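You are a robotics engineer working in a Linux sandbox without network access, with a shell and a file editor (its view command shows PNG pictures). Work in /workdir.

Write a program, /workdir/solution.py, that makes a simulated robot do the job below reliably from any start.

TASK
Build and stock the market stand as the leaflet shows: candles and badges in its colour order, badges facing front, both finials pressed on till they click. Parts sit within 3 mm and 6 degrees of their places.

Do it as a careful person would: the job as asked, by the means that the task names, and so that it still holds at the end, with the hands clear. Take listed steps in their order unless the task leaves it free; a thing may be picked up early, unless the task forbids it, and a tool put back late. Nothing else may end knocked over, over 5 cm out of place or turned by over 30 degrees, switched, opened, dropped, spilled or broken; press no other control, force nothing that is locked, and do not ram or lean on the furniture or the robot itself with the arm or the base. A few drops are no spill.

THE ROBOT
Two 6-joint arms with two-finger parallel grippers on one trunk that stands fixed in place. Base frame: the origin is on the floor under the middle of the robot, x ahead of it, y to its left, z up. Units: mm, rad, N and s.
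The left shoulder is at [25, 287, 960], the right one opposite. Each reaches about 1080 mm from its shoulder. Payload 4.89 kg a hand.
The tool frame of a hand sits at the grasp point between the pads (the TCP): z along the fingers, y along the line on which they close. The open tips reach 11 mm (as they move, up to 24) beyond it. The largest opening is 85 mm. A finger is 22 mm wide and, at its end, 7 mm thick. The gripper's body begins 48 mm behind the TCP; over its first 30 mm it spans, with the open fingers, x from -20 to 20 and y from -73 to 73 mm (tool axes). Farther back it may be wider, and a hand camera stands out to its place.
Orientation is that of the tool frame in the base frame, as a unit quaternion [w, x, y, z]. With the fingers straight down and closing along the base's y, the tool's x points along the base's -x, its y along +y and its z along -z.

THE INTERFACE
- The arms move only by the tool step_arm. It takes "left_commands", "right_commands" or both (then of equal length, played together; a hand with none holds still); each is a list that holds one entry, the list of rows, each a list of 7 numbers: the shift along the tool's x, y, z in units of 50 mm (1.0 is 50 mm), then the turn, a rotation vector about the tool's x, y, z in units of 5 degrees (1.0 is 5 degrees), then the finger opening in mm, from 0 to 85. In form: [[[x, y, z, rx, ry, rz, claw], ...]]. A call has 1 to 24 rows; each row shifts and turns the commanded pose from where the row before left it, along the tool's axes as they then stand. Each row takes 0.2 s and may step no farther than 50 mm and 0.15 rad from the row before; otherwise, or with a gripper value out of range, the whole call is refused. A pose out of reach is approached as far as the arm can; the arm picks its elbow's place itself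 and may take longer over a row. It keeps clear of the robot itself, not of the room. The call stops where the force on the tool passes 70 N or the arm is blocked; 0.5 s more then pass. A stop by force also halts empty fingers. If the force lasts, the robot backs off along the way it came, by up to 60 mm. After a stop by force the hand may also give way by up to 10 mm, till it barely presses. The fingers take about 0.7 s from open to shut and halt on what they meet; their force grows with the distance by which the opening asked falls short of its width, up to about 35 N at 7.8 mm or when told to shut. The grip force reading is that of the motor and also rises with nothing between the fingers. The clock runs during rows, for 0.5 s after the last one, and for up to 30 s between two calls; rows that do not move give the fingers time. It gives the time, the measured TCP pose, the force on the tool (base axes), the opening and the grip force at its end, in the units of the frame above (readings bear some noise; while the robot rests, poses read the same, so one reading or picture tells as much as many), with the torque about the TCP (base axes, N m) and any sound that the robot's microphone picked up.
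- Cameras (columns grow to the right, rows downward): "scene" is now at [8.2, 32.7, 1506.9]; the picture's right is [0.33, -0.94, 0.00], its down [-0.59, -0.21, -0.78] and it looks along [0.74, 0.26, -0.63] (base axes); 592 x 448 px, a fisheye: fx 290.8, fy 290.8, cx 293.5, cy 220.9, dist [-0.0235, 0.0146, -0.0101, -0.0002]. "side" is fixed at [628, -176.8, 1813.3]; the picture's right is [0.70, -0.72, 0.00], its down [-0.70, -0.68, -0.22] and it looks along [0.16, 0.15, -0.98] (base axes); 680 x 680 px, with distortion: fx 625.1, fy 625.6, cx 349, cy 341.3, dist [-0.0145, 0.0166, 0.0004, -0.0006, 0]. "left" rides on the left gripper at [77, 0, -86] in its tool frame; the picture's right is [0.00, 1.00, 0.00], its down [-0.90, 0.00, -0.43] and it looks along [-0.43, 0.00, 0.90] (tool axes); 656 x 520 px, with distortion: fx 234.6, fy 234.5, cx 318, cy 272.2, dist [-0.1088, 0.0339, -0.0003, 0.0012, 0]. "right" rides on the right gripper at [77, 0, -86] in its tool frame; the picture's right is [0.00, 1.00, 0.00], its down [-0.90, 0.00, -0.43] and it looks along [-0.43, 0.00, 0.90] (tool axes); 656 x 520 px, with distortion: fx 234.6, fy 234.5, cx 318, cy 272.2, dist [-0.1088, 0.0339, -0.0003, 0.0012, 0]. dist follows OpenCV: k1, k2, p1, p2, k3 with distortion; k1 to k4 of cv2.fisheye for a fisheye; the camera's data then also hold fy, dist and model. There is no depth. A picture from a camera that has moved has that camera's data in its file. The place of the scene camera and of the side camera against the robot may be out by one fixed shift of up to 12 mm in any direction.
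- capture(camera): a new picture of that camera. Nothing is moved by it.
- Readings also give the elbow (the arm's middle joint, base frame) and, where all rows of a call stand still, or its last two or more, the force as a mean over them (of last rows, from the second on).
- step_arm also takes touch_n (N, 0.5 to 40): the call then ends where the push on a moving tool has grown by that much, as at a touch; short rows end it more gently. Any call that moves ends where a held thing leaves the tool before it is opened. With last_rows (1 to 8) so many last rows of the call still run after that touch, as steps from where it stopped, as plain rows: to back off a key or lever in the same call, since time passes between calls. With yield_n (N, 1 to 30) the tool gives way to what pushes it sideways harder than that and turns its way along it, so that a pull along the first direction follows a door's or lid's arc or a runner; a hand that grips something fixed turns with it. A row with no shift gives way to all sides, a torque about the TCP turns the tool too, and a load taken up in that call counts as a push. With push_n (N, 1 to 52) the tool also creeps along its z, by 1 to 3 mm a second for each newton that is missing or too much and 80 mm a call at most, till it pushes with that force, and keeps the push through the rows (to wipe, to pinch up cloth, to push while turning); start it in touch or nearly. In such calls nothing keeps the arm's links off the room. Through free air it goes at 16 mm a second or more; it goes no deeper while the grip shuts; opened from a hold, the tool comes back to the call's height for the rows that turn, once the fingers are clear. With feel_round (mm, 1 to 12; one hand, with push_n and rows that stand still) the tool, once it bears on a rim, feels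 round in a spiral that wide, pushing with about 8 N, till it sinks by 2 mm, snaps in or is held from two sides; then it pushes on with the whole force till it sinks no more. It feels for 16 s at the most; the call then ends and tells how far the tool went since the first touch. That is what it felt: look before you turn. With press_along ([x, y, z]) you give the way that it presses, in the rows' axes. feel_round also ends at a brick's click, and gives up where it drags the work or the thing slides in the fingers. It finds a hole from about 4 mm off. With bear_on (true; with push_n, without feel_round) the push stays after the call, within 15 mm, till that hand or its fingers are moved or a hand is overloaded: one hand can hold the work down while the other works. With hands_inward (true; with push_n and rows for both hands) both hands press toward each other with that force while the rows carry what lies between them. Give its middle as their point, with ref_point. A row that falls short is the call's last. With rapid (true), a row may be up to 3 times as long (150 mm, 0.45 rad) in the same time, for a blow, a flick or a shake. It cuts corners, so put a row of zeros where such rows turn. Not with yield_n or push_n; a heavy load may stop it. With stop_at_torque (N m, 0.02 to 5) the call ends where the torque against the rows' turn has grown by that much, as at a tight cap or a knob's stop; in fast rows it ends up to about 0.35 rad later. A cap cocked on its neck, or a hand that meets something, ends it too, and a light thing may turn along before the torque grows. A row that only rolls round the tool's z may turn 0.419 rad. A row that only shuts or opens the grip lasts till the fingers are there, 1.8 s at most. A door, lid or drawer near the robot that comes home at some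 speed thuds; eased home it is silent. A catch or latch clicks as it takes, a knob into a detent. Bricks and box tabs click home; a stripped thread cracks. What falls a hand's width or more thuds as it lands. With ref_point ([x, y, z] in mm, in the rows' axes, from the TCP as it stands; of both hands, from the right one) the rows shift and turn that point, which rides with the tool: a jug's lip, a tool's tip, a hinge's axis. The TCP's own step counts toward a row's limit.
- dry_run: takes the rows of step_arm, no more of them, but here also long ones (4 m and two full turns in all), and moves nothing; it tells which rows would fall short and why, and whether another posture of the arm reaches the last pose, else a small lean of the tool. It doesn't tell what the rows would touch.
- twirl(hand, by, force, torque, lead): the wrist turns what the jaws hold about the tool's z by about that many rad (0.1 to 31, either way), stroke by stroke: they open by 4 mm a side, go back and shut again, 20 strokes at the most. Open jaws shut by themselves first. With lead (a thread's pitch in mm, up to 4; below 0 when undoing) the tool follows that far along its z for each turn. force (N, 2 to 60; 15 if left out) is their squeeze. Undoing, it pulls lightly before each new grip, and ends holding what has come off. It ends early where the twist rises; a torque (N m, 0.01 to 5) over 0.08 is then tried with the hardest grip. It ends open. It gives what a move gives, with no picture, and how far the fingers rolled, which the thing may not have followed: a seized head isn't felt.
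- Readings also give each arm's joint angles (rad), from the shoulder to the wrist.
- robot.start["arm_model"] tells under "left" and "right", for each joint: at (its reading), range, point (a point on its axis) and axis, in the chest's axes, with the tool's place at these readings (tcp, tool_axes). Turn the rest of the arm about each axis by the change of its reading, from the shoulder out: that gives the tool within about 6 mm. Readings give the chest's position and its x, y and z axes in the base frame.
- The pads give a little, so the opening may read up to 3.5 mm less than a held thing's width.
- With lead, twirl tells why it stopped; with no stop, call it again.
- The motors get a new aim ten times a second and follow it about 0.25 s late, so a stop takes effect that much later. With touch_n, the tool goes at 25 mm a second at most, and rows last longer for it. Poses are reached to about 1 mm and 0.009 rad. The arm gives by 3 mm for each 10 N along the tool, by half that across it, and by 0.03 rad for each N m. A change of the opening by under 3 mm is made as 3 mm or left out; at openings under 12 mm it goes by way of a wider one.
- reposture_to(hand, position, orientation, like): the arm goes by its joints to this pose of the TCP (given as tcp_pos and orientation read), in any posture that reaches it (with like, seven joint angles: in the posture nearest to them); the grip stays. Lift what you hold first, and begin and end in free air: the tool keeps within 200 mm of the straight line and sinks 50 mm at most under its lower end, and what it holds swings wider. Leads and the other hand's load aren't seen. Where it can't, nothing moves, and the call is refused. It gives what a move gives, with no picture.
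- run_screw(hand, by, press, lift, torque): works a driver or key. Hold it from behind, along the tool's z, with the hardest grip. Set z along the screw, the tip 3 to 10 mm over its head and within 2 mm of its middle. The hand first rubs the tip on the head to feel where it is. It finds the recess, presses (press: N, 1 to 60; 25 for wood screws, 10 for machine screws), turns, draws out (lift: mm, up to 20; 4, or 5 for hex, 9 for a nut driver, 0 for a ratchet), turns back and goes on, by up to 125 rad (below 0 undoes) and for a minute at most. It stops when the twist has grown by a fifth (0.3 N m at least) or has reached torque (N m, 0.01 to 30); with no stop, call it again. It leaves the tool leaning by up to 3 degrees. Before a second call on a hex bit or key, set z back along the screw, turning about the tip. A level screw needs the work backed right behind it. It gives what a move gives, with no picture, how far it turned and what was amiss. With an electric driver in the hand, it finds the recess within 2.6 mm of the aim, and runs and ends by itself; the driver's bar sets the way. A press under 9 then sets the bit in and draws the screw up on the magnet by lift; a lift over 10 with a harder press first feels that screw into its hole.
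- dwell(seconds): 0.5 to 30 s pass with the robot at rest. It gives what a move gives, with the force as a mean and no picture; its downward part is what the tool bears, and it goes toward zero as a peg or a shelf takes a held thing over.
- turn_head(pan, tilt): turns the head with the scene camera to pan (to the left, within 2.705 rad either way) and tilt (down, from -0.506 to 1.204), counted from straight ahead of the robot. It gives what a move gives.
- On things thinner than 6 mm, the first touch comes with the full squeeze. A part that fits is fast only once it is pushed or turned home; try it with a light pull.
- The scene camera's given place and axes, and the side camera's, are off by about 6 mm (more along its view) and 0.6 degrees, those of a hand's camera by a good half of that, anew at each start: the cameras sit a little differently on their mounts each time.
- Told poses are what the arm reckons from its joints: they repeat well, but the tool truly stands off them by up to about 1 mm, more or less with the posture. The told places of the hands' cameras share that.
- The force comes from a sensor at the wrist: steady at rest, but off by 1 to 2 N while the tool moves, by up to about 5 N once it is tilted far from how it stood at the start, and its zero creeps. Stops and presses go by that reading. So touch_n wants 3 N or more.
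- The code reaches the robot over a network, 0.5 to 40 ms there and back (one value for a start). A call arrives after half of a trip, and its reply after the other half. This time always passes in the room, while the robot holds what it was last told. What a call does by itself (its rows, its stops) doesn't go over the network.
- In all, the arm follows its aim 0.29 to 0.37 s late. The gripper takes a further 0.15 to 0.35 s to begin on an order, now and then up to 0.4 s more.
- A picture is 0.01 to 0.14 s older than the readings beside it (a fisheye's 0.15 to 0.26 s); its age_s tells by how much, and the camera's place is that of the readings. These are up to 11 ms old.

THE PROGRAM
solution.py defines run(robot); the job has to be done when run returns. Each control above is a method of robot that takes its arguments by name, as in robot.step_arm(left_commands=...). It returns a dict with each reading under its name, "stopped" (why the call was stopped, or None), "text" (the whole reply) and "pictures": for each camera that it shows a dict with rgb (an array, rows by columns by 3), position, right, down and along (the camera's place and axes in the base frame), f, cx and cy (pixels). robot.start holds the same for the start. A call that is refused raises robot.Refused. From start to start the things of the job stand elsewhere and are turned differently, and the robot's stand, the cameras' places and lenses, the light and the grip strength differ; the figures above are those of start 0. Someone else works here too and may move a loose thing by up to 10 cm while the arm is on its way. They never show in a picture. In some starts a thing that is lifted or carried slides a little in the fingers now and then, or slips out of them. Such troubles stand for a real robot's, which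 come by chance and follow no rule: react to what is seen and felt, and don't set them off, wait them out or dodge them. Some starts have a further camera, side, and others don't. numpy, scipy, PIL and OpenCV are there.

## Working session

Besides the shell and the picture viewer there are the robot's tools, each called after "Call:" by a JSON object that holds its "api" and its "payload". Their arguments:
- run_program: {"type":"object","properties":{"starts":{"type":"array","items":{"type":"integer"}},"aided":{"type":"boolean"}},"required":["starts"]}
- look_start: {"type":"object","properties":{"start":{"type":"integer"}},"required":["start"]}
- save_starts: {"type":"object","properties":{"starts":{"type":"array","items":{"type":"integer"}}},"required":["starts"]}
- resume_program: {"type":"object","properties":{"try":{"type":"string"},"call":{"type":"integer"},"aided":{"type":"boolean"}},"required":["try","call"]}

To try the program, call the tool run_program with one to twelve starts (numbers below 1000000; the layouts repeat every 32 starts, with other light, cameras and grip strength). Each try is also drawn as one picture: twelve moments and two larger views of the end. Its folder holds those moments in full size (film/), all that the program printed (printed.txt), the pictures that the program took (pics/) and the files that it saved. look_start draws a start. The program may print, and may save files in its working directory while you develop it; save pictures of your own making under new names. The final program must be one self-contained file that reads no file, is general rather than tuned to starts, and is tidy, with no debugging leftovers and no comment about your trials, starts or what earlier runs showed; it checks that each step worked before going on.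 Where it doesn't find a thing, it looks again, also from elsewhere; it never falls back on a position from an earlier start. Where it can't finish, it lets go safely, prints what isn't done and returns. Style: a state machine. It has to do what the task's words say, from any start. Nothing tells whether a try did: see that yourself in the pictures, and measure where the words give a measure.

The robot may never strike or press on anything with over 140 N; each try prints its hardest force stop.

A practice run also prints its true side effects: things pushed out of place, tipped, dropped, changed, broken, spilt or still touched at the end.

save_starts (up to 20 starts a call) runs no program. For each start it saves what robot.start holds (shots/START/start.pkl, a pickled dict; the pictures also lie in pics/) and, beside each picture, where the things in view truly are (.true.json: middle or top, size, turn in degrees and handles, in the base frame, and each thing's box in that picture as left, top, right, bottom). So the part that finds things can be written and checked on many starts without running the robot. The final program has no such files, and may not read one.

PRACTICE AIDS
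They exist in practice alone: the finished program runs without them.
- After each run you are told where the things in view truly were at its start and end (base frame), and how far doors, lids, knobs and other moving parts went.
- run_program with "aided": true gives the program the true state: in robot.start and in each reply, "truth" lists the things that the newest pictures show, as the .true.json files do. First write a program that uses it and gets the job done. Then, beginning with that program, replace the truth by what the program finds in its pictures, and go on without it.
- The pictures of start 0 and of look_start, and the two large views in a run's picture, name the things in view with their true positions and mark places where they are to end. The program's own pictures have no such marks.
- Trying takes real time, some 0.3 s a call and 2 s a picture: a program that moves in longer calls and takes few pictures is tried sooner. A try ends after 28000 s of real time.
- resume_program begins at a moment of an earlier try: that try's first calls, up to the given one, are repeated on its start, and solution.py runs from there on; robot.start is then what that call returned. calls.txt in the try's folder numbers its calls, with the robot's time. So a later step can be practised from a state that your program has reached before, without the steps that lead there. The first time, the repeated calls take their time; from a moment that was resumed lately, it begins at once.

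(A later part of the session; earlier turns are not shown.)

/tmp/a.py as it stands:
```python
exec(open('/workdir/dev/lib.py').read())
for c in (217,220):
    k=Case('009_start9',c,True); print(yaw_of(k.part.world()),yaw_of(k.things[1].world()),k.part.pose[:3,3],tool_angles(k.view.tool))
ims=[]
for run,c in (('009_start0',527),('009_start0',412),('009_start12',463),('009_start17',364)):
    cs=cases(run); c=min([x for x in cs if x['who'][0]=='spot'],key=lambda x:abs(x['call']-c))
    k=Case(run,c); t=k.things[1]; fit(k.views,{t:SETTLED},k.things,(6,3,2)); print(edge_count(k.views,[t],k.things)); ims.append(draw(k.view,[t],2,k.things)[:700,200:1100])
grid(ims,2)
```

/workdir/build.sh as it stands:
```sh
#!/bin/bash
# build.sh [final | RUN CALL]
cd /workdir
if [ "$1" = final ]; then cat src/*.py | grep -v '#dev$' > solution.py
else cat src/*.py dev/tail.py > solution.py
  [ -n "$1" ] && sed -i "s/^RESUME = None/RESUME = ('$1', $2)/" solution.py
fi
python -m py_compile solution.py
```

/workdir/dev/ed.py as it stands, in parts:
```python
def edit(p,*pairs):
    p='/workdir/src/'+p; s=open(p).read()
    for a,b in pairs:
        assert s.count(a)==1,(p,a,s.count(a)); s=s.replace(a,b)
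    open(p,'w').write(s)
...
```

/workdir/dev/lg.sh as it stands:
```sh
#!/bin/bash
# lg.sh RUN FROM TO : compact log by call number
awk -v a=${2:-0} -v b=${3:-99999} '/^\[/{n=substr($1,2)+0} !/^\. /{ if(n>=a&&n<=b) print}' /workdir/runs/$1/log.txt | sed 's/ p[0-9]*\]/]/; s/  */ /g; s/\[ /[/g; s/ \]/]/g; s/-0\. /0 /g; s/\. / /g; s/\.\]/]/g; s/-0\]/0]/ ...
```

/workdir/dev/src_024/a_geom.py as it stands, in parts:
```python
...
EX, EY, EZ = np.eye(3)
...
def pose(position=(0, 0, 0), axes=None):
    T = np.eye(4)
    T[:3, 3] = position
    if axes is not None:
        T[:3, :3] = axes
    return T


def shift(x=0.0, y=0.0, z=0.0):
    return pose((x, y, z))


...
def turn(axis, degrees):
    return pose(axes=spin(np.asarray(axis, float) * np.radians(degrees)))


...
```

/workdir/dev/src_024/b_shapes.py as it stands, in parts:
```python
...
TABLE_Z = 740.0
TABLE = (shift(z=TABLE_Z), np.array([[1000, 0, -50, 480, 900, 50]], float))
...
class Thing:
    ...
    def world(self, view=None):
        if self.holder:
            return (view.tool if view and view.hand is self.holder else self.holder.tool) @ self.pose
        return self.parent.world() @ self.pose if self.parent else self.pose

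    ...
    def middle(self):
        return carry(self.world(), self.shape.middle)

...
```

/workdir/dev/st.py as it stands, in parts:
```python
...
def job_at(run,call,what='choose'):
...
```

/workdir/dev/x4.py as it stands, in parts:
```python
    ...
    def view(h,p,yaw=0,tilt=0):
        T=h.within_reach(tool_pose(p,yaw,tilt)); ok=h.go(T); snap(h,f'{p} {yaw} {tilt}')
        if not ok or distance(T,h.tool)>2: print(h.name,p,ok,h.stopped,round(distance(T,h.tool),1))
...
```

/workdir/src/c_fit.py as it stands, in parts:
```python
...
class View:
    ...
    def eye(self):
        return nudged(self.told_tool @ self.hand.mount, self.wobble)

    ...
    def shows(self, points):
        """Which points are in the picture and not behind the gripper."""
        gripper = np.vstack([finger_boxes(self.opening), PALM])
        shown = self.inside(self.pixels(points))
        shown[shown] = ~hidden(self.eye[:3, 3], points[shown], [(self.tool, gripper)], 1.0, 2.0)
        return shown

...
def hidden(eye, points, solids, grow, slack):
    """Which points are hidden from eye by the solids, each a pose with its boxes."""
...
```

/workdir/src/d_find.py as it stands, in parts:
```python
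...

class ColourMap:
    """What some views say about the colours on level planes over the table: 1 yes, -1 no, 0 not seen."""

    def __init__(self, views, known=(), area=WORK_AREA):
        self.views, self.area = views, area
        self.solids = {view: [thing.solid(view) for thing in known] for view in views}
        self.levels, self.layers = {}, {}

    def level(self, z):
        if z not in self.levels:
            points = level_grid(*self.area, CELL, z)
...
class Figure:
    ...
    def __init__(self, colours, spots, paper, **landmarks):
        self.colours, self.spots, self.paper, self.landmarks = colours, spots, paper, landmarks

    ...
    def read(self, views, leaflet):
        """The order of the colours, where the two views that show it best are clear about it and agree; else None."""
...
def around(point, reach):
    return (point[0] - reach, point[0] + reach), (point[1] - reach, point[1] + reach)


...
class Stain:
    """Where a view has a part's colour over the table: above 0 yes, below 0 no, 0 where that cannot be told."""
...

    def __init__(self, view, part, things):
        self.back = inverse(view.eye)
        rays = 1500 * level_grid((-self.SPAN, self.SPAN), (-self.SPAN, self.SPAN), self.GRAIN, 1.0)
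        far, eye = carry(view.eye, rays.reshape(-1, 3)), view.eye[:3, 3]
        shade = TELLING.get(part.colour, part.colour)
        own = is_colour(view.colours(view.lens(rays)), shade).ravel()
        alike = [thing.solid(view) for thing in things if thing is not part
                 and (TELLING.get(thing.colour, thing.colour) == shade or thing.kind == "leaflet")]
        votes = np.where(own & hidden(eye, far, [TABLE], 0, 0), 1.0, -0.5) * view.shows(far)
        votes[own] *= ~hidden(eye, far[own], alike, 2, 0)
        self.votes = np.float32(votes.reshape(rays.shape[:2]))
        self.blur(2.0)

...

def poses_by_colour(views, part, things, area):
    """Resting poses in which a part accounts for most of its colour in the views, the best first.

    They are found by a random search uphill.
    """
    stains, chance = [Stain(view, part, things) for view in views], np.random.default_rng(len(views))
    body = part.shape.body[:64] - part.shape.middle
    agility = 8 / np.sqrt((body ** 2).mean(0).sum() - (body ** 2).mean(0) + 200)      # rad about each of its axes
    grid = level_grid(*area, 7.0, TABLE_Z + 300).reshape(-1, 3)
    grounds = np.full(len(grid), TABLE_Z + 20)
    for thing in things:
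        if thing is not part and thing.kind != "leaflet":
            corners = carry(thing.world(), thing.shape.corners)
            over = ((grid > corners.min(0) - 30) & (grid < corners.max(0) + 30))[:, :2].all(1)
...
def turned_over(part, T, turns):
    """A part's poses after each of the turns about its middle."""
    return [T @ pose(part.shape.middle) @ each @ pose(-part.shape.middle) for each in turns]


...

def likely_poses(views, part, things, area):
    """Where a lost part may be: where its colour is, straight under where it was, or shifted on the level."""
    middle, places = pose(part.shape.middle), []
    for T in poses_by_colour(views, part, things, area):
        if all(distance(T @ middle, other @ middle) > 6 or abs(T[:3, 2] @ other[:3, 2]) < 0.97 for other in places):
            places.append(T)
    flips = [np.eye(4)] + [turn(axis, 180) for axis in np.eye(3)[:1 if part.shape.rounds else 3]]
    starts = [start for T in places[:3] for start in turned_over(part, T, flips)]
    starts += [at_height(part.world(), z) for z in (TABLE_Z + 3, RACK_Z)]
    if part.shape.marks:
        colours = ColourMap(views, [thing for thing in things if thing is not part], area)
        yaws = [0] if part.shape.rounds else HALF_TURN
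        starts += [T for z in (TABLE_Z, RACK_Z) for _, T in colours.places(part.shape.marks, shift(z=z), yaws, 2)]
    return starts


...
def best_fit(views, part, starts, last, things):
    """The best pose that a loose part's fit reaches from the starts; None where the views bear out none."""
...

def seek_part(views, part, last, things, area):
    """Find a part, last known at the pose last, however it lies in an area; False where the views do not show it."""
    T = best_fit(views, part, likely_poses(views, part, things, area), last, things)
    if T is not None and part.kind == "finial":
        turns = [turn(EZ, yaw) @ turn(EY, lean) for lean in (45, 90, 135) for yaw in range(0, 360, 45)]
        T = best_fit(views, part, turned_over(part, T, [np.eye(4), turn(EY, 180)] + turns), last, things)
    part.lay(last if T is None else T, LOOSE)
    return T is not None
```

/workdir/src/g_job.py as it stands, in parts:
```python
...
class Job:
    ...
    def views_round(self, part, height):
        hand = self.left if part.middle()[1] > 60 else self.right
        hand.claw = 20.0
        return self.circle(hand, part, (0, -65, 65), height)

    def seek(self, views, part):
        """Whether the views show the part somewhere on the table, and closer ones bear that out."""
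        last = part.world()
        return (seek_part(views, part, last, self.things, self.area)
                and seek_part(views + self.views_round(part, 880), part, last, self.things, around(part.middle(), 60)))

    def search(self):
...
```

```bash
cd /workdir; sed -n 140,343p src/c_fit.py
```

```text
def hidden(eye, points, solids, grow, slack):
    """Which points are hidden from eye by the solids, each a pose with its boxes."""
    blocked = np.zeros(len(points), bool)
    for T, boxes in solids:
        back = inverse(T)
        start = carry(back, eye)
        ray = carry(back, points) - start
        length = np.linalg.norm(ray, axis=1)
        ray = np.where(np.abs(ray) < 1e-6, 1e-6, ray)[:, None]
        half = np.maximum(boxes[:, 3:] + grow, 0.05)
        a, b = (boxes[:, :3] - half - start) / ray, (boxes[:, :3] + half - start) / ray
        enter, leave = np.minimum(a, b).max(2), np.maximum(a, b).min(2)
        blocked |= ((enter < leave) & (leave > 0) & (enter < (1 - slack / length)[:, None])).any(1)
    return blocked


def screens(view, thing, others):
    """The solids that may hide a thing: the other things, and the other hand if that holds it."""
    hand = thing.holder
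    return ([other.solid(view) for other in others if other is not thing]
            + (hand.solids(hand.tool, hand.opening) if hand and hand is not view.hand else []))


def visible_edges(view, thing, others):
    """A thing's edge samples that the view shows: rows, pixels, outward normals, creases and trust."""
    T, eye = thing.world(view), view.eye[:3, 3]
    local_eye = carry(inverse(T), eye)
    rows = thing.shape.edges_from(local_eye)
    sight = unit(local_eye - rows[:, :3])
    shows_a, shows_b = (sight * rows[:, 6:9]).sum(1) > 0.03, (sight * rows[:, 13:16]).sum(1) > 0.03
    keep = np.choose(rows[:, 20].astype(int), [shows_a | shows_b, shows_a ^ shows_b, shows_a, shows_a])
    keep &= view.shows(carry(T, rows[:, :3]))
    rows, shows_a, shows_b = rows[keep], shows_a[keep], shows_b[keep]
    world = carry(T, rows[:, :3])
    uv = view.pixels(world)
    along = view.pixels(carry(T, rows[:, :3] + rows[:, 3:6])) - uv
    normal = unit(along[:, ::-1] * (1, -1))
    width_a, width_b = [((view.pixels(carry(T, rows[:, :3] + rows[:, i:i + 3] * rows[:, i + 3:i + 4])) - uv)
                         * normal).sum(1) for i in (9, 16)]
    normal *= -np.sign(np.where(shows_a, width_a, width_b))[:, None]
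    narrow = (shows_a & (np.abs(width_a) < 2.2)) | (shows_b & (np.abs(width_b) < 2.2) & (rows[:, 20] == OUTLINE))
    narrow &= rows[:, 20] != BEND
    crease = shows_a & shows_b & (rows[:, 20] == OUTLINE)
    keep = (np.linalg.norm(along, axis=1) > 0.25) & ~(narrow & crease)
    keep &= ~hidden(eye, world, [(T, thing.shape.cores)], -0.4, 1.2)
    keep &= ~hidden(eye, world, screens(view, thing, others), 0.3, 3.0)
    trust = np.where(narrow, 0.4, 1.0) * np.where(crease, 0.6, 1.0)
    return rows[keep], uv[keep], normal[keep], crease[keep], trust[keep]


class Match:
    """For each of a thing's edge samples in a view, the edges within reach pixels that could be it."""

    def __init__(self, view, thing, others, reach):
        self.view, self.thing = view, thing
        rows, uv, self.normal, self.crease, trust = visible_edges(view, thing, others)
        self.points, kind = rows[:, :3], rows[:, 20]
        if len(rows) == 0:
            return
        across = np.arange(-reach - 3, reach + 3.1, 0.5)
        tangent = self.normal[:, ::-1] * (1, -1)
        grid = (uv[:, None, None] + across[None, :, None, None] * self.normal[:, None, None]
                + np.array([-1.5, -0.5, 0.5, 1.5])[None, None, :, None] * tangent[:, None, None])
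        profile = view.colours(grid).mean(2)
        slope = 2 * gaussian_filter1d(profile, 1.3, axis=1, order=1, mode="nearest")
        strength = np.linalg.norm(slope, axis=2)
        own = is_colour(profile, thing.colour)
        if (kind == PAINT).any():
            own = np.where((kind == PAINT)[:, None], is_colour(profile, "red"), own | is_colour(profile, "red"))
        here, before, after = strength[:, 6:-6], strength[:, 5:-7], strength[:, 7:-5]
        good = (here > before) & (here >= after) & (here > 4.0)
        good &= (kind != RIM)[:, None] | (slope[:, 6:-6].sum(2) < 0)
        # Light thrown up from below tints a held part and a candle's flank, so their colour counts for less.
        tinted = thing.holder or (thing.kind == "candle" and not thing.parent)
        score = good * here * np.where(own[:, 3:-9] | own[:, 1:-11], 1.0, 0.25 if tinted else 0.0)
        score = np.where(score > 0.3 * score.max(1, keepdims=True), score, 0.0)
        offset = across[6:-6] + 0.25 * (before - after) / np.minimum(before + after - 2 * here, -1e-6)
        best = np.argsort(-score, 1)[:, :3]
        score = np.take_along_axis(score, best, 1)
        self.found = ((uv * self.normal).sum(1)[:, None]
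                      + np.where(score > 0, np.take_along_axis(offset, best, 1), 1e3))
        self.trust = trust[:, None] * np.minimum(score / 15.0, 1.0)

    def errors(self):
        """Pixels from each sample to its nearest candidate, their weights, and the samples in the camera's axes."""
        local = carry(inverse(self.view.eye) @ self.thing.world(self.view), self.points)
        errors = self.found - (self.view.lens(local) * self.normal).sum(1)[:, None]
        nearest = np.abs(errors).argmin(1)[:, None]
        return np.take_along_axis(errors, nearest, 1)[:, 0], np.take_along_axis(self.trust, nearest, 1)[:, 0], local


def matches_of(views, things, others, reach):
    found = [Match(view, thing, others, reach) for view in views for thing in things]
    return [match for match in found if len(match.points)]


def outline_errors(views, things, others):
    """Pixels from each of the things' outline samples in sight to an edge of the pictures."""
    return np.abs([error for m in matches_of(views, things, others, 2) for error in m.errors()[0][~m.crease]])


def agreement(views, things, others):
    errors = outline_errors(views, things, others)
    return (errors < 1.2).sum() / max(len(errors), 10)


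def merit(views, things, others):
    return np.maximum(1 - (outline_errors(views, things, others) / 1.3) ** 2, -0.5).sum()


def presence(views, thing, others, unseen=0.0, shade=None):
    """The share of a thing's body that has its colour, or this shade, where the views show it other than edge-on."""
    coloured = in_sight = 0.0
    for view in views:
        points = carry(thing.world(view), thing.shape.body)
        uv = view.pixels(points)
        if np.linalg.eigvalsh(np.cov(uv.T))[0] > 1.5:
            seen = view.shows(points) & ~hidden(view.eye[:3, 3], points, screens(view, thing, others), 0.0, 1.0)
            in_sight += seen.mean()
            coloured += (seen & is_colour(view.colours(uv), shade or thing.colour)).mean()
    return coloured / in_sight if in_sight > 0.1 else unseen


def is_missing(views, thing, others):
    return presence(views, thing, others, unseen=1.0) < 0.3


def fit(views, free, others, reaches=(6, 3, 2), calibrate=False):
    """Move things until their edges lie on those of the pictures.

    free maps each thing to the spread that its pose may have: mm along and degrees about its
    own axes. With calibrate the cameras' mounts move too.
    """
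    hands = list(dict.fromkeys(view.hand for view in views)) if calibrate else []
    owners = {**free, **dict.fromkeys(views, POSE_SPREAD), **dict.fromkeys(hands, MOUNT_SPREAD)}
    column = {owner: slice(6 * i, 6 * i + 6) for i, owner in enumerate(owners)}
    spread = np.array([np.repeat(values, 6 // len(values)) for values in owners.values()], float)
    stiffness = 1 / np.maximum(np.c_[spread[:, :3], np.radians(spread[:, 3:])].ravel(), 1e-6) ** 2
    start = {thing: (thing.pose if thing.home is None else thing.home) @ pose(thing.pivot) for thing in free}

    for reach in reaches:
        matches = matches_of(views, free, others, reach)
        for cutoff in np.geomspace(reach + 1.0, max(1.2, reach / 3), 4):
            drift = np.concatenate([twist_between(start[t], t.pose @ pose(t.pivot)) for t in free]
                                   + [v.wobble for v in views] + [twist_between(h.told_mount, h.mount) for h in hands])
            H, g = np.diag(stiffness), -stiffness * drift
            for match in matches:
                view = match.view
                error, weight, local = match.errors()
                weight = weight * np.maximum(1 - (error / cutoff) ** 2, 0) ** 2 / EDGE_NOISE ** 2
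                uv = view.lens(local)
                slope = np.stack([((view.lens(local + 0.05 * e) - uv) * match.normal).sum(1) / 0.05
                                  for e in np.eye(3)], 1)
                blocks = {}
                for thing in match.thing.lineage():
                    if thing in free:
                        frame = inverse(view.eye) @ thing.world(view) @ pose(thing.pivot)
                        own = slope @ frame[:3, :3]
                        blocks[thing] = np.c_[own, np.cross(carry(inverse(frame), local), own)]
                if match.thing.holder is not view.hand:
                    for owner in (view, view.hand) if calibrate else (view,):
                        blocks[owner] = -np.c_[slope, np.cross(local, slope)]
                J, used = np.hstack(list(blocks.values())), np.r_[tuple(column[owner] for owner in blocks)]
                H[np.ix_(used, used)] += J.T @ (J * weight[:, None])
                g[used] += J.T @ (weight * np.clip(error, -50, 50))
            step = np.linalg.solve(H, g)
            for thing in free:
                thing.pose = nudged(thing.pose @ pose(thing.pivot), step[column[thing]]) @ pose(-thing.pivot)
            for view in views:
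                view.wobble = view.wobble + step[column[view]]
            for hand in hands:
                hand.mount = nudged(hand.mount, step[column[hand]])


def refit(views, lead, starts, spread, others, reaches):
    """Fit a thing, with what it carries, from other starting poses; it takes the best if that is clearly better."""
    group = [thing for thing in others if lead in thing.lineage()]
    free = {**{thing: thing.play for thing in group}, lead: spread}

    def state():
        return [thing.pose for thing in group], [view.wobble for view in views], lead.home

    def restore(poses, wobbles, home):
        lead.home = home
        for thing, T in zip(group, poses):
            thing.pose = T
        for view, wobble in zip(views, wobbles):
            view.wobble = wobble

    first = best = state()
    most = merit(views, group, others)
    most += 4 + 0.1 * abs(most)
    for start in starts:
        restore(first[0], [np.zeros(6)] * len(views), None)
        lead.pose = start
        fit(views, free, others, reaches)
        lead.home = None if first[2] is None else lead.pose
        score = merit(views, group, others)
        if score > most:
            best, most = state(), score
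    restore(*best)
    return best is not first
```

```bash
cd /workdir; cat > /tmp/e1.py <<'EOF'
exec(open('dev/ed.py').read())
edit('d_find.py',
 ("    def __init__(self, view, part, things):\n        self.back", "    def __init__(self, view, part, things, table):\n        self.back"),
 ("""        votes = np.where(own & hidden(eye, far, [TABLE], 0, 0), 1.0, -0.5) * view.shows(far)
""", """        top = (shift(z=TABLE_Z), np.array([[*np.mean(table, 1), 0, *np.ptp(table, axis=1) / 2, 1]]))
        votes = np.where(own & hidden(eye, far, [top], 0, 0), 1.0, -0.5) * view.shows(far)
"""),
 ("def poses_by_colour(views, part, things, area):", "def poses_by_colour(views, part, things, table, area):"),
 ("[Stain(view, part, things) for view in views]", "[Stain(view, part, things, table) for view in views]"),
 ("def likely_poses(views, part, things, area):", "def likely_poses(views, part, things, table, area):"),
 ("in poses_by_colour(views, part, things, area):", "in poses_by_colour(views, part, things, table, area):"),
 ("""def seek_part(views, part, last, things, area):
    \"\"\"Find a part, last known at the pose last, however it lies in an area; False where the views do not show it.\"\"\"
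    T = best_fit(views, part, likely_poses(views, part, things, area), last, things)
    if T is not None and part.kind == "finial":
        turns = [turn(EZ, yaw) @ turn(EY, lean) for lean in (45, 90, 135) for yaw in range(0, 360, 45)]
        T = best_fit(views, part, turned_over(part, T, [np.eye(4), turn(EY, 180)] + turns), last, things)
""", """def seek_part(views, part, last, things, table, area):
    \"\"\"Find a part, last known at the pose last, however it lies in an area of the table; False where it is not seen.\"\"\"
    T = best_fit(views, part, likely_poses(views, part, things, table, area), last, things)
    if T is not None and part.kind in LOOK_ALIKES:
        T = best_fit(views, part, turned_over(part, T, [np.eye(4)] + LOOK_ALIKES[part.kind]), last, things)
"""),
 ("""

class ColourMap:""", """
LOOK_ALIKES = {                 # moves after which a part looks nearly the same
    "finial": [turn(EY, 180)] + [turn(EZ, yaw) @ turn(EY, lean) for lean in (45, 90, 135) for yaw in range(0, 360, 45)],
    "post": [turn(EY, lean) @ shift(z=z) for lean in (0, 180) for z in range(-42, 43, 12)],
}


class ColourMap:"""))
EOF
python /tmp/e1.py; awk 'length>120 && !/#dev$/' src/*.py; ./build.sh; cat dev/lib.py; cat /tmp/am4.py
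cat > /tmp/am6.py <<'EOF'
exec(open('/workdir/dev/st.py').read())
for call in (434,466,556):
    J,p=job_at('027_start213',call,'seek'); V=J.seen; t=time.time()
    ok=seek_part(V,p,p.world(),J.things,J.area,J.area)
    print(call,ok,p.middle(),p.pose[:3,2],round(time.time()-t,1))
EOF
python /tmp/am6.py
```

```text
import glob,pickle,sys,os,json,time
def source(skip=()): return ''.join(open(f).read() for f in sorted(glob.glob('/workdir/src/*.py')) if os.path.basename(f)[0] not in skip)
exec(compile(source(),'src','exec'))
np.set_printoptions(suppress=True,precision=2,linewidth=200)
class FakeRobot:
    def __init__(s,n): s.start=pickle.load(open(f'/workdir/shots/{n%32}/start.pkl','rb'))
def truth(n):
    th={}
    for f in glob.glob(f'/workdir/shots/{n%32}/pics/*.true.json'):
        for t in json.load(open(f))['things']: th[(t['name'],tuple(t['centre']))]=t
    return [th[k] for k in sorted(th)]
def draw(v,things,k=2,allt=None):
    im=cv2.resize(np.clip(v.rgb[:,:,::-1],0,255).astype(np.uint8),None,fx=k,fy=k,interpolation=cv2.INTER_CUBIC)
    for m in matches_of([v],things,allt or things,2):
        e,w,loc=m.errors()
        for p,ee in zip(v.lens(loc),e):
            c=(0,255,0) if abs(ee)<.5 else (0,200,255) if abs(ee)<1.2 else (0,0,255)
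            cv2.circle(im,tuple(np.round(((p+.5)*k-.5)*8).astype(int)),7,c,-1,cv2.LINE_AA,3)
    return im
def grid(ims,c,name='/workdir/v/a.png'):
    ims=list(ims)
    while len(ims)%c: ims.append(ims[0]*0)
    cv2.imwrite(name,np.vstack([np.hstack(ims[i:i+c]) for i in range(0,len(ims),c)]))
def P(x,y,z,yaw=0): return shift(x,y,z)@turn(EZ,yaw)
class R0:
    def __init__(s,st): s.start=st
SURV=[1,5,6,9,12,15,17,21,26,27,28,30]
def survey(n):
    st,sh=pickle.load(open(f'/workdir/runs/007_start{n}/shots.pkl','rb')); r=R0(st)
    H={k:Hand(r,k) for k in('left','right')}
    return H,[View(H[s['cam']],s,s['opening']) for s in sh]
KIND={'stall stand base':('base','wood'),'badge shelf':('badge shelf','teal'),'candle shelf':('candle shelf','pink'),'stall sign':('sign','cream')}
def true_things(n):
    out={}
    for t in truth(n):
        if t['name'] in KIND:
            k,c=KIND[t['name']]; x,y,z=t['centre']; T=P(x,y,z-t['size'][2]/2,t['yaw'])
            if k=='base': T=T@shift(0,1,0)
            out[k]=Thing(k,c,T); out[k].tilt=t['tilt']
    c=np.array([t['centre'] for t in truth(n) if t['name']=='stall candle']); yaw=[t['yaw'] for t in truth(n) if t['name']=='stall candle'][0]
    out['tray']=Thing('tray','wood',P(*c.mean(0)[:2],740,yaw)@shift(0,55,0))
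    return out

exec(open('/workdir/dev/tail.py').read()); OFFLINE=1
_REC={}
def record(run):
    if run not in _REC: _REC[run]=load_record(run)
    return _REC[run]
def cases(run):
    if not os.path.exists(f'/workdir/runs/{run}/cases.pkl'): os.system(f'python /workdir/dev/cases.py {run}')
    return pickle.load(open(f'/workdir/runs/{run}/cases.pkl','rb'))
class Case:
    def __init__(s,run,c,after=False):
        if isinstance(c,int): c=[x for x in cases(run) if x['call']==c][0]
        rec=record(run); s.c=c; s.hands={n:Hand(R0(rec[0]),n) for n in('left','right')}
        for n,(m,g,t) in c['hands'].items(): h=s.hands[n]; h.mount,h.gain,h.tool=m.copy(),g.copy(),t.copy()
        s.things=[Thing(k,col,(c['after'][i] if after else T).copy()) for i,(k,col,T,*_) in enumerate(c['things'])]
        for t,(_,_,_,p,h,pv) in zip(s.things,c['things']): t.parent=None if p is None else s.things[p]; t.holder=s.hands.get(h); t.pivot=pv
        s.free={s.things[i]:v for i,v in c['free'].items()}; s.part=None if c['part'] is None else s.things[c['part']]
        s.views=[]
        for call,n,op,w in c['views']:
            v=View(s.hands[n],unpack(rec[call])['pictures'][n],op); v.wobble=w.copy(); s.views.append(v)
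        s.view=s.views[-1]; s.base=s.things[0]
    def fit(s): fit(s.views,s.free,s.things,*s.c['args'],**s.c['kw']); return s
def crop(v,things,allt,point,r=80,k=4,dots=True):
    u=v.pixels(np.array([point]))[0]; im=draw(v,things if dots else [],k,allt)
    x,y=np.clip(u[0],r,656-r)*k,np.clip(u[1],r,520-r)*k
    return im[int(y-r*k):int(y-r*k)+2*r*k,int(x-r*k):int(x-r*k)+2*r*k]
exec(open('/workdir/dev/st.py').read())
import sys,time
C=[('027_start213',434),('027_start213',466),('027_start213',556),('023_start192',500),('023_start192',520),('015_start154',300),('015_start154',372),('015_start154',1149),('015_start152',337),('015_start152',1321),('015_start153',339),('015_start153',1084),('015_start155',354),('015_start156',486),('015_start156',1172),('015_start157',446),('015_start157',1149),('017_start161',325),('017_start161',349),('017_start162',246),('017_start164',300),('019_start188',483),('023_start194',488),('023_start195',472),('023_start197',480),('023_start198',574),('023_start199',545)]
for run,call in C[int(sys.argv[1])::2]:
    J,p=job_at(run,call,'seek'); K,_=job_at(run,call,'choose'); q=K.things[J.things.index(p)]; t0=time.time()
    ok=seek_part(J.seen,p,p.world(),J.things,J.area or ((580,1270),(-560,640)))
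    print(run,call,p.colour,ok,p.middle(),p.pose[:3,2],round(agreement(J.seen,[p],J.things),2),'| later',q.middle(),q.world()[:3,2],round(time.time()-t0),flush=True)
434 True [1033.9 -237.8  754.6] [ 1.  -0.2 -0.2] 10.0
466 True [1034.6 -238.7  753.7] [ 1.  -0.2 -0.2] 20.9
556 True [1034.1 -238.2  754.4] [ 1.  -0.2 -0.2] 14.9
```

```bash
cd /workdir; cat > /tmp/e1.py <<'EOF'
exec(open('dev/ed.py').read())
edit('g_job.py',
 ("""        last = part.world()
        return (seek_part(views, part, last, self.things, self.area)
                and seek_part(views + self.views_round(part, 880), part, last, self.things, around(part.middle(), 60)))
""", """        known = part, part.world(), self.things, self.area
        return (seek_part(views, *known, self.area)
                and seek_part(views + self.views_round(part, 880), *known, around(part.middle(), 60)))
"""))
EOF
python /tmp/e1.py; sed -i 's/J.area or ((580,1270),(-560,640)))/*[J.area or ((580,1270),(-560,640))]*2)/' /tmp/am4.py; (python /tmp/am4.py 0 > /tmp/o0.txt 2>&1 &  python /tmp/am4.py 1 > /tmp/o1.txt 2>&1; wait); cat /tmp/o0.txt /tmp/o1.txt
```

```text
027_start213 434 amber True [1033.9 -237.8  754.6] [ 1.  -0.2 -0.2] 0.56 | later [773.8 -74.9 756.3] [-1.  -0.1  0.2] 11
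027_start213 556 amber True [1034.1 -238.2  754.4] [ 1.  -0.2 -0.2] 0.37 | later [783.3 -83.2 767.4] [-1.   0.   0.1] 21
023_start192 520 amber True [ 989.2 -169.4  756. ] [ 1.  0. -0.] 0.77 | later [ 997.9 -177.2  747. ] [-1. -0.  0.] 8
015_start154 372 orange True [ 818.6 -346.6  759.5] [-1.  0. -0.] 0.92 | later [ 818.9 -346.9  759.6] [-1.  0. -0.] 10
015_start152 337 orange True [ 752.5 -306.7  758.9] [ 1.  -0.1  0. ] 1.0 | later [ 752.4 -306.7  759.4] [ 1.  -0.1  0. ] 5
015_start153 339 orange True [ 731.  -293.1  760. ] [1.  0.1 0. ] 0.99 | later [ 730.9 -293.2  760.4] [1.  0.1 0. ] 4
015_start155 354 orange True [ 744.  -295.8  759.7] [1. 0. 0.] 0.98 | later [ 744.  -295.9  759.9] [1. 0. 0.] 4
015_start156 1172 amber True [ 996.2 -224.9  807.2] [-0. -0.  1.] 0.97 | later [ 994.8 -225.6  808.5] [-0. -0.  1.] 10
015_start157 1149 amber True [1001.8 -289.4  803.1] [-0.  0.  1.] 0.94 | later [ 998.9 -289.3  808.5] [-0. -0.  1.] 10
017_start161 349 orange False [ 691.5 -119.8  961.3] [-0.  -0.1  1. ] 0.0 | later [ 719.3 -164.2  759.3] [-0.  -0.8 -0.6] 9
017_start164 300 orange True [ 777.6 -400.2  758.4] [1. 0. 0.] 0.62 | later [ 777.7 -400.2  759. ] [ 1.  0. -0.] 4
023_start194 488 amber True [ 956.5 -223.6  807.6] [-0.  0.  1.] 0.96 | later [ 956.2 -224.2  808.5] [ 0. -0.  1.] 10
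023_start197 480 amber True [ 903.2 -276.7  763.6] [-0.4  0.9 -0. ] 0.85 | later [ 903.6 -276.9  763. ] [-0.4  0.9 -0. ] 12
027_start213 466 amber True [1034.6 -238.7  753.7] [ 1.  -0.2 -0.2] 0.38 | later [773.8 -74.9 756.3] [-1.  -0.1  0.2] 23
023_start192 500 amber True [ 998.5 -176.2  748. ] [-1.   0.   0.1] 0.81 | later [871.  196.8 739. ] [ 1.  -0.1  0.2] 12
015_start154 300 orange True [ 819.1 -346.9  759.6] [ 1. -0.  0.] 0.94 | later [ 813.3 -100.5  798.6] [-1.  -0.1  0. ] 6
015_start154 1149 amber True [1109.2 -260.1  746. ] [ 1.  -0.2 -0.2] 0.85 | later [ 974.9 -294.2  748.1] [-1.   0.   0.2] 12
015_start152 1321 amber True [ 979.9 -149.1  799.3] [-0.  0.  1.] 0.92 | later [ 977.  -148.9  805.3] [-0. -0.  1.] 10
015_start153 1084 amber True [ 946.8 -175.   806.7] [-0.  0.  1.] 0.85 | later [ 945.3 -174.7  808.5] [-0. -0.  1.] 12
015_start156 486 orange True [ 786.7 -343.5  759.7] [ 1. -0. -0.] 0.99 | later [ 786.7 -343.5  759.7] [1. 0. 0.] 5
015_start157 446 orange True [ 788.2 -355.3  761.4] [ 1.  -0.1 -0.2] 0.98 | later [ 788.2 -355.3  760.7] [ 1.  -0.1 -0.2] 4
017_start161 325 orange False [ 691.5 -119.8  961.3] [-0.  -0.1  1. ] 0.05 | later [ 719.3 -164.2  759.3] [-0.  -0.8 -0.6] 5
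017_start162 246 orange True [ 698.9 -166.2  758.8] [0.3 0.8 0.5] 0.97 | later [ 699.3 -166.1  757.5] [0.3 0.8 0.5] 5
019_start188 483 amber True [1038.2  111.4  746.2] [-0.1  1.  -0. ] 0.76 | later [1037.3  110.6  747. ] [-0.1  1.  -0. ] 10
023_start195 472 amber True [ 782.9 -188.5  763. ] [-0.9 -0.4 -0. ] 0.77 | later [ 783.  -188.6  763. ] [-0.9 -0.4 -0. ] 11
023_start198 574 amber True [ 996.4 -125.9  806.8] [-0.  0.  1.] 0.95 | later [ 995.  -126.7  808.5] [-0.  0.  1.] 10
```

```bash
cd /workdir; ./build.sh 027_start213 416; bash dev/lg.sh 027_start213 400 436
```

```text
[401 594s] sink 9 [-0.1 -0.1 0.4] TOUCH [0.7 0.6 1.4]
[405 599s] verify [0.1 0 -0.6 0.2 0.2 0] (41, 43) 1.0
[405 599s] == amber post right [0 16 0] 0.1 base
[414 612s] grasp 13.9 [0.4 0.1 -0.3] [-0.2 0.6 0.3]
[416 616s] > heard: thud | stopped in row 5 (right hand): the held thing left the tool
[416 616s] TROUBLE bring the part slipped out of the fingers
[421 622s] again base [751.9 -20 740] -8.2 [0 -0.4 0 0 0 -0.1] 1 0.94
[423 625s] again tray [843 -258.1 740] -89.2 [0.8 -0.3 0 0 0 0] 1 1.0
[434 640s] search [956.4 -226.7 984.9] 0.11 (1, 57)
```

Call:
{"api": "resume_program", "payload": {"try": "027_start213", "call": 416}}

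```text
start 213: the program ran to its end; ended at 1052 s after 231 calls; force stops 0; side effects: none; picture: runs/029_start213/film.png
truly, at the start (base frame, mm): stall stand base middle [771.0, 76.0, 750.0], turned -19.0 degrees; stepped side middle [913.0, -292.0, 794.0], turned -89.0 degrees; stepped side middle [914.0, -347.0, 794.0], turned -89.0 degrees; badge shelf middle [800.0, 340.0, 762.0], turned 0.0 degrees; candle shelf middle [740.0, 435.0, 761.0], turned -6.0 degrees; badge card middle [720.0, -230.0, 772.0], turned -89.0 degrees; badge card middle [722.0, -346.0, 772.0], turned -89.0 degrees; badge card middle [719.0, -172.0, 772.0], turned -89.0 degrees; badge card middle [721.0, -288.0, 772.0], turned -89.0 degrees; stall candle middle [788.0, -287.0, 786.0], turned -89.0 degrees; stall candle middle [787.0, -171.0, 786.0], turned -89.0 degrees; stall candle middle [789.0, -345.0, 786.0], turned -89.0 degrees; stall candle middle [788.0, -229.0, 786.0], turned -89.0 degrees; sign post middle [957.0, -166.0, 809.0], turned -89.0 degrees; sign post middle [957.0, -226.0, 809.0], turned -89.0 degrees; stall sign middle [800.0, 265.0, 774.0], turned 0.0 degrees
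truly, at the end (base frame, mm): stall stand base middle [751.0, -20.0, 750.0], turned -8.0 degrees; stepped side middle [628.0, -1.0, 798.0], turned -8.0 degrees; stepped side middle [876.0, -37.0, 798.0], turned -8.0 degrees; badge shelf middle [756.0, 11.0, 838.0], turned -8.0 degrees; candle shelf middle [748.0, -48.0, 802.0], turned -8.0 degrees; badge card middle [690.0, 17.0, 863.0], turned -8.0 degrees; badge card middle [734.0, 10.0, 863.0], turned -8.0 degrees; badge card middle [777.0, 4.0, 863.0], turned -8.0 degrees; badge card middle [820.0, -2.0, 863.0], turned -8.0 degrees; stall candle middle [668.0, -37.0, 803.0], turned -38.0 degrees; stall candle middle [722.0, -45.0, 803.0], turned -8.0 degrees; stall candle middle [775.0, -53.0, 803.0], turned -8.0 degrees; stall candle middle [829.0, -60.0, 803.0], turned -8.0 degrees; sign post middle [657.0, 25.0, 896.0], turned -84.0 degrees; sign post middle [856.0, -4.0, 896.0], turned 3.0 degrees; stall sign middle [756.0, 11.0, 932.0], turned -8.0 degrees
The leaflet shows the badges blue, orange, purple, green and the candles yellow, purple, green, red.
descend: the base is not where it was
amber post: the part slipped out of the fingers
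before right [82. 10.  0.] [ 1.1 -0.7  0.8]
pushed None [ 1.  -5.   1.4] [-0.1 -1.9 -0.6]
The stand is built and stocked.
{'calls': 647, 't': 1051.6, 'pics': 138} 881 160
```

```bash
cd /workdir; bash dev/lg.sh 029_start213 416 520
```

```text
[416 616s] > heard: thud | stopped in row 5 (right hand): the held thing left the tool
[416 616s] TROUBLE bring the part slipped out of the fingers
[421 652s] again base [751.7 -20.1 740] -8.2 [-0.2 -0.5 0 0 0 -0.2] 1 0.94
[423 655s] again tray [843.1 -257.8 740] -89.1 [0.5 -0.3 0 0 0 0.1] 1 1.0
[434 669s] search [955.9 -226.9 984.9] 0.0 (3, 57)
[442 692s] found [1033.6 -237.5 754.8] [1 -0.2 -0.2] [0.1 -0.5 0.9]
[442 692s] == amber post right [0 16 0] 0.2 base
[451 726s] grasp 13.9 [0.3 0.3 0.2] [-0.5 0.4 0.3]
[455 732s] sight part [0.5 0 -0.2 -0.1 0.2 0] (54, 60) root [0.2 0.1 0] 0.82
[457 734s] sight part [-0.5 -0.2 0.6 -0.1 -0.3 0] (54, 59) root [0 0.4 0] 0.85
[459 740s] sink 8 [0.9 5.6 12.8] TOUCH [-1.1 0 0.8]
[460 740s] sight part [0 0.1 1.5 0.1 0.1 0] (56, 59) root [-0.2 0.3 0.1] 0.8
[460 740s] gauge [0.6 0.1 -1.2 0.1 -0.1 0] off [1.3 5.3 11 0.4 0 0.2] (54, 59)
[466 748s] sink 9 [0.6 0.3 -0.5] [-0.8 -0.6 6.8]
[472 754s] verify [0.1 0.3 -0.3 0.1 -0.4 0] (120, 124) 1.0
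[472 754s] == amber post right [0 133 0] 1.7 [660 -283.5 747]
[475 779s] spot [0 -0.5 0.1 0 0 0] 0.7 (98, 140) 0.72
[478 786s] spot [-0.3 0.3 -0.2 -0.5 0.6 0] 0.43 (53, 123) 0.31
[481 790s] grasp 13.7 [0 0 0] [-0.1 0.3 -0.2]
[492 813s] again tray [843 -257.8 740] -89.1 [0.6 -0.3 0 0 0 0] 1 1.0
[499 822s] search [659.8 -220.3 745.8] 0.99 (406, 424)
[499 822s] == amber post right [0 50 0] 2.5 base
[508 838s] grasp 13.7 [0 -1 -0.1] [0.1 0.2 0.3]
[517 854s] show [2.9 0.3 0 0.1 -1.3 0] [(65, 70), (89, 105)] [-0.6 -0.2 -0.2]
[520 859s] sight part [-0.1 0 0 0.1 0.1 0] (67, 69) root [0.6 0.2 0.1] 0.88
```

View /workdir/runs/029_start213/film.png

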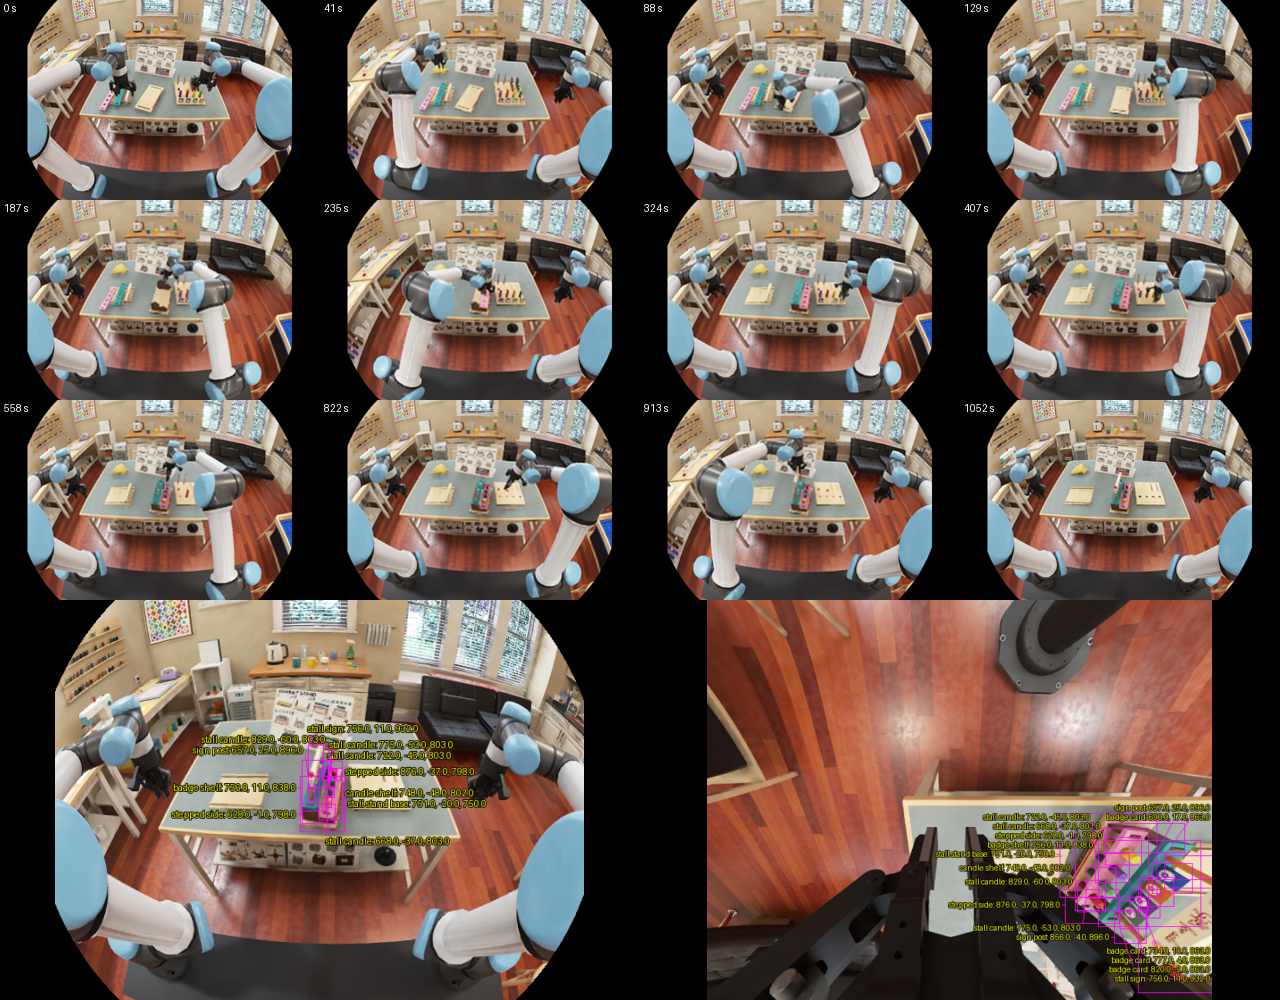

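```bash
cd /workdir; sed -i "s/print('before', \(.*\))     #dev/log('before', \1)  #dev/; s/print('pushed', \(.*\))     #dev/log('pushed', \1)  #dev/" src/g_job.py; ./build.sh final; awk 'length>120' solution.py; grep -n "log(\|#dev\|open(\|truth" solution.py; python -m pyflakes solution.py 2>&1 | head; python /tmp/fake.py | tail -2; wc -l solution.py; cp solution.py dev/final_030.py; rm -rf dev/src_030; cp -r src dev/src_030; head -30 solution.py; df -h /workdir | tail -1
```

```text
python3.13: No module named pyflakes
[0 0s p0] sight part [0. 0. 0. 0. 0. 0.] (2, 24) root [0. 0. 0.] 1
[0 0s p0] verify [0. 0. 0. 0. 0. 0.] (0, 0) 1
2442 solution.py
import copy
import itertools

import cv2
import numpy as np
from scipy.ndimage import distance_transform_edt, gaussian_filter1d
from scipy.spatial import cKDTree
from scipy.spatial.transform import Rotation
from scipy.stats import qmc

# ---------------------------------------------------------------------------
# Geometry helpers (mm; poses are 4 x 4 matrices)
# ---------------------------------------------------------------------------

EX, EY, EZ = np.eye(3)


def unit(v):
    v = np.asarray(v, float)
    return v / np.maximum(np.linalg.norm(v, axis=-1, keepdims=True), 1e-9)


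def pose(position=(0, 0, 0), axes=None):
    T = np.eye(4)
    T[:3, 3] = position
    if axes is not None:
        T[:3, :3] = axes
    return T


/dev/vda        252G   17G   65G  21% /Traceback (most recent call last):
  File "/tmp/fake.py", line 31, in <module>
    J.read_leaflet=rl2; J.run()
                        ~~~~~^^
  File "src", line 1791, in run
  File "src", line 2437, in square_up
  File "src", line 1813, in travel
  File "src", line 1214, in go
  File "src", line 1201, in follow
  File "src", line 1208, in send
  File "/tmp/fake.py", line 16, in step_arm
    x,y,z,w=Rotation.from_matrix(s.T[n][:3,:3]).as_quat(); s.r[n+'_tcp_pos']=s.T[n][:3,3]; s.r[n+'_orientation']=[w,x,y,z]; s.r[n+'_opening']=r[6] or J.plan.grip.width
                                                                                                                                                      ^^^^^^^^^^^
AttributeError: 'NoneType' object has no attribute 'grip'
```

```bash
cd /workdir; head -5 dev/final_024.py; sed -i 's/r\[6\] or J.plan.grip.width/r[6] or (J.plan.grip.width if J.plan else 0)/' /tmp/fake.py; cp /tmp/fake.py dev/fake.py; python /tmp/fake.py | tail -2; cat src/a_geom.py | sed -n 28,90p; sed -n 1,60p src/b_shapes.py
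```

```text
import copy
import itertools

import cv2
import numpy as np
[0 0s p0] inspect [(1.0, 1), (1.0, 1), (1.0, 1), (1.0, 1), (1.0, 1), (1.0, 1), (1.0, 1), (1.0, 1), (1.0, 1), (1.0, 1), (1.0, 1), (1.0, 1), (1.0, 1), (1.0, 1), (1.0, 1), (1.0, 1), (1.0, 1)]
The stand is built and stocked.
    return T


def shift(x=0.0, y=0.0, z=0.0):
    return pose((x, y, z))


def spin(vector):
    """Rotation matrix of a rotation vector in rad."""
    return cv2.Rodrigues(np.asarray(vector, float))[0]


def turn(axis, degrees):
    return pose(axes=spin(np.asarray(axis, float) * np.radians(degrees)))


def rotvec(R):
    return Rotation.from_matrix(R[:3, :3]).as_rotvec()


def inverse(T):
    return pose(-T[:3, :3].T @ T[:3, 3], T[:3, :3].T)


def carry(T, points):
    return np.asarray(points, float) @ T[:3, :3].T + T[:3, 3]


def nudged(T, twist):
    """T shifted and turned by a small twist given in its own axes."""
    return T @ pose(twist[:3], spin(twist[3:]))


def twist_between(A, B):
    D = inverse(A) @ B
    return np.r_[D[:3, 3], rotvec(D)]


def distance(A, B):
    return float(np.linalg.norm(A[:3, 3] - B[:3, 3]))


def angle(A, B):
    return float(np.degrees(np.linalg.norm(rotvec(A[:3, :3].T @ B[:3, :3]))))


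def yaw_of(T):
    return float(np.degrees(np.arctan2(T[1, 0], T[0, 0])))


def lean_of(T):
    return float(np.degrees(np.arccos(np.clip(T[2, 2], -1, 1))))


def at_height(T, z):
    return pose((T[0, 3], T[1, 3], z), T[:3, :3])


# ---------------------------------------------------------------------------
# Shapes
# ---------------------------------------------------------------------------

OUTLINE, BEND, RIM, PAINT = range(4)      # kinds of edge; a bend is too blunt to show except in outline
CORNERS = np.array(list(itertools.product((-1, 1), repeat=3)))


class Shape:
    """Edges for the camera to match, boxes that hide or block, and marks of colour."""

    def __init__(self, is_plain=lambda points: slice(None)):
        self.rows = []          # point, tangent, two faces' normals, ways and widths, kind
        self.boxes = []         # middle and half size of boxes that enclose it
        self.cores = []         # the same of boxes that it encloses
        self.rounds = []        # radius and height at both ends of turned sections
        self.marks = []         # point, colour, and weight (below 0: not of that colour)
        self.body = None        # points spread through where it shows its own colour
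        self.is_plain = is_plain

    def box(self, low, high, core=1.0):
        low, high = np.array(low, float), np.array(high, float)
        self.boxes.append(np.r_[(low + high) / 2, np.abs(high - low) / 2])
        self.cores.append(self.boxes[-1] * (1, 1, 1, core, core, 1))
        return self

    def sample(self, point, tangent, face_a, face_b, kind):
        self.rows.append(np.r_[point, tangent, face_a[0], face_a[1], face_a[2],
                               face_b[0], face_b[1], face_b[2], kind])

    def edge(self, a, b, face_a, face_b, kind=OUTLINE, step=4.0):
        """A straight edge; a face is its normal, its way from the edge and its width."""
        a, b = np.array(a, float), np.array(b, float)
        length = np.linalg.norm(b - a)
        margin = min(1.5, length * 0.3) / length
        for s in np.linspace(margin, 1 - margin, max(2, int(length / step))):
            self.sample(a + s * (b - a), unit(b - a), face_a, face_b, kind)
        return self

    def prism(self, outline, low, high, axes=np.eye(3), kind=OUTLINE, step=4.0):
        """An anticlockwise outline drawn out along the third of the axes; a hole runs clockwise."""
        u, v, w = np.asarray(axes, float)
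        corners = [x * u + y * v for x, y in outline]
        for before, a, b in zip(np.roll(corners, 1, 0), corners, np.roll(corners, -1, 0)):
            along, earlier = unit(b - a), unit(a - before)
            out, length = np.cross(along, w), np.linalg.norm(b - a)
            for level, up in ((high, w), (low, -w)):
                self.edge(a + level * w, b + level * w, (up, -out, 10), (out, -up, high - low), kind, step)
            if kind == OUTLINE and np.cross(earlier, along) @ w > 0:
                self.edge(a + low * w, a + high * w, (out, along, length),
                          (np.cross(earlier, w), -earlier, np.linalg.norm(a - before)), kind, min(step, 2.0))
        return self

    def block(self, length, width, height, step=4.0):
        x, y = length / 2, width / 2
        self.prism([(-x, -y), (x, -y), (x, y), (-x, y)], 0, height, step=step)
        return self.box((-x, -y, 0), (x, y, height))

    def slot(self, x, y, length, width, low, high):
        a, b = length / 2, width / 2
```

```bash
cd /workdir; cat > /tmp/hd.txt <<'EOF'
"""Build and stock the market stand as its leaflet shows.

The hand cameras find the base, the tray, the parts and the leaflet by fitting their shapes to edges in the pictures,
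and read the colour order from the leaflet. The state machine, Job, then runs through these states:

    getting ready   survey, survey_rack, read_leaflet, make_room (slide)
    for each part   choose, approach, descend, grasp, lift (show), bring, gauge, insert, settle, release,
                    verify (press_down)
    after a mishap  recover, search, replan, set_down, nudge
    ending          square_up, inspect and finish, or give_up
"""

EOF
cat /tmp/hd.txt src/a_geom.py > /tmp/a.py; cp /tmp/a.py src/a_geom.py; ./build.sh final; awk 'length>120' solution.py; cp solution.py dev/final_030.py; rm -rf dev/src_030; cp -r src dev/src_030
```

```text
(no output)
```

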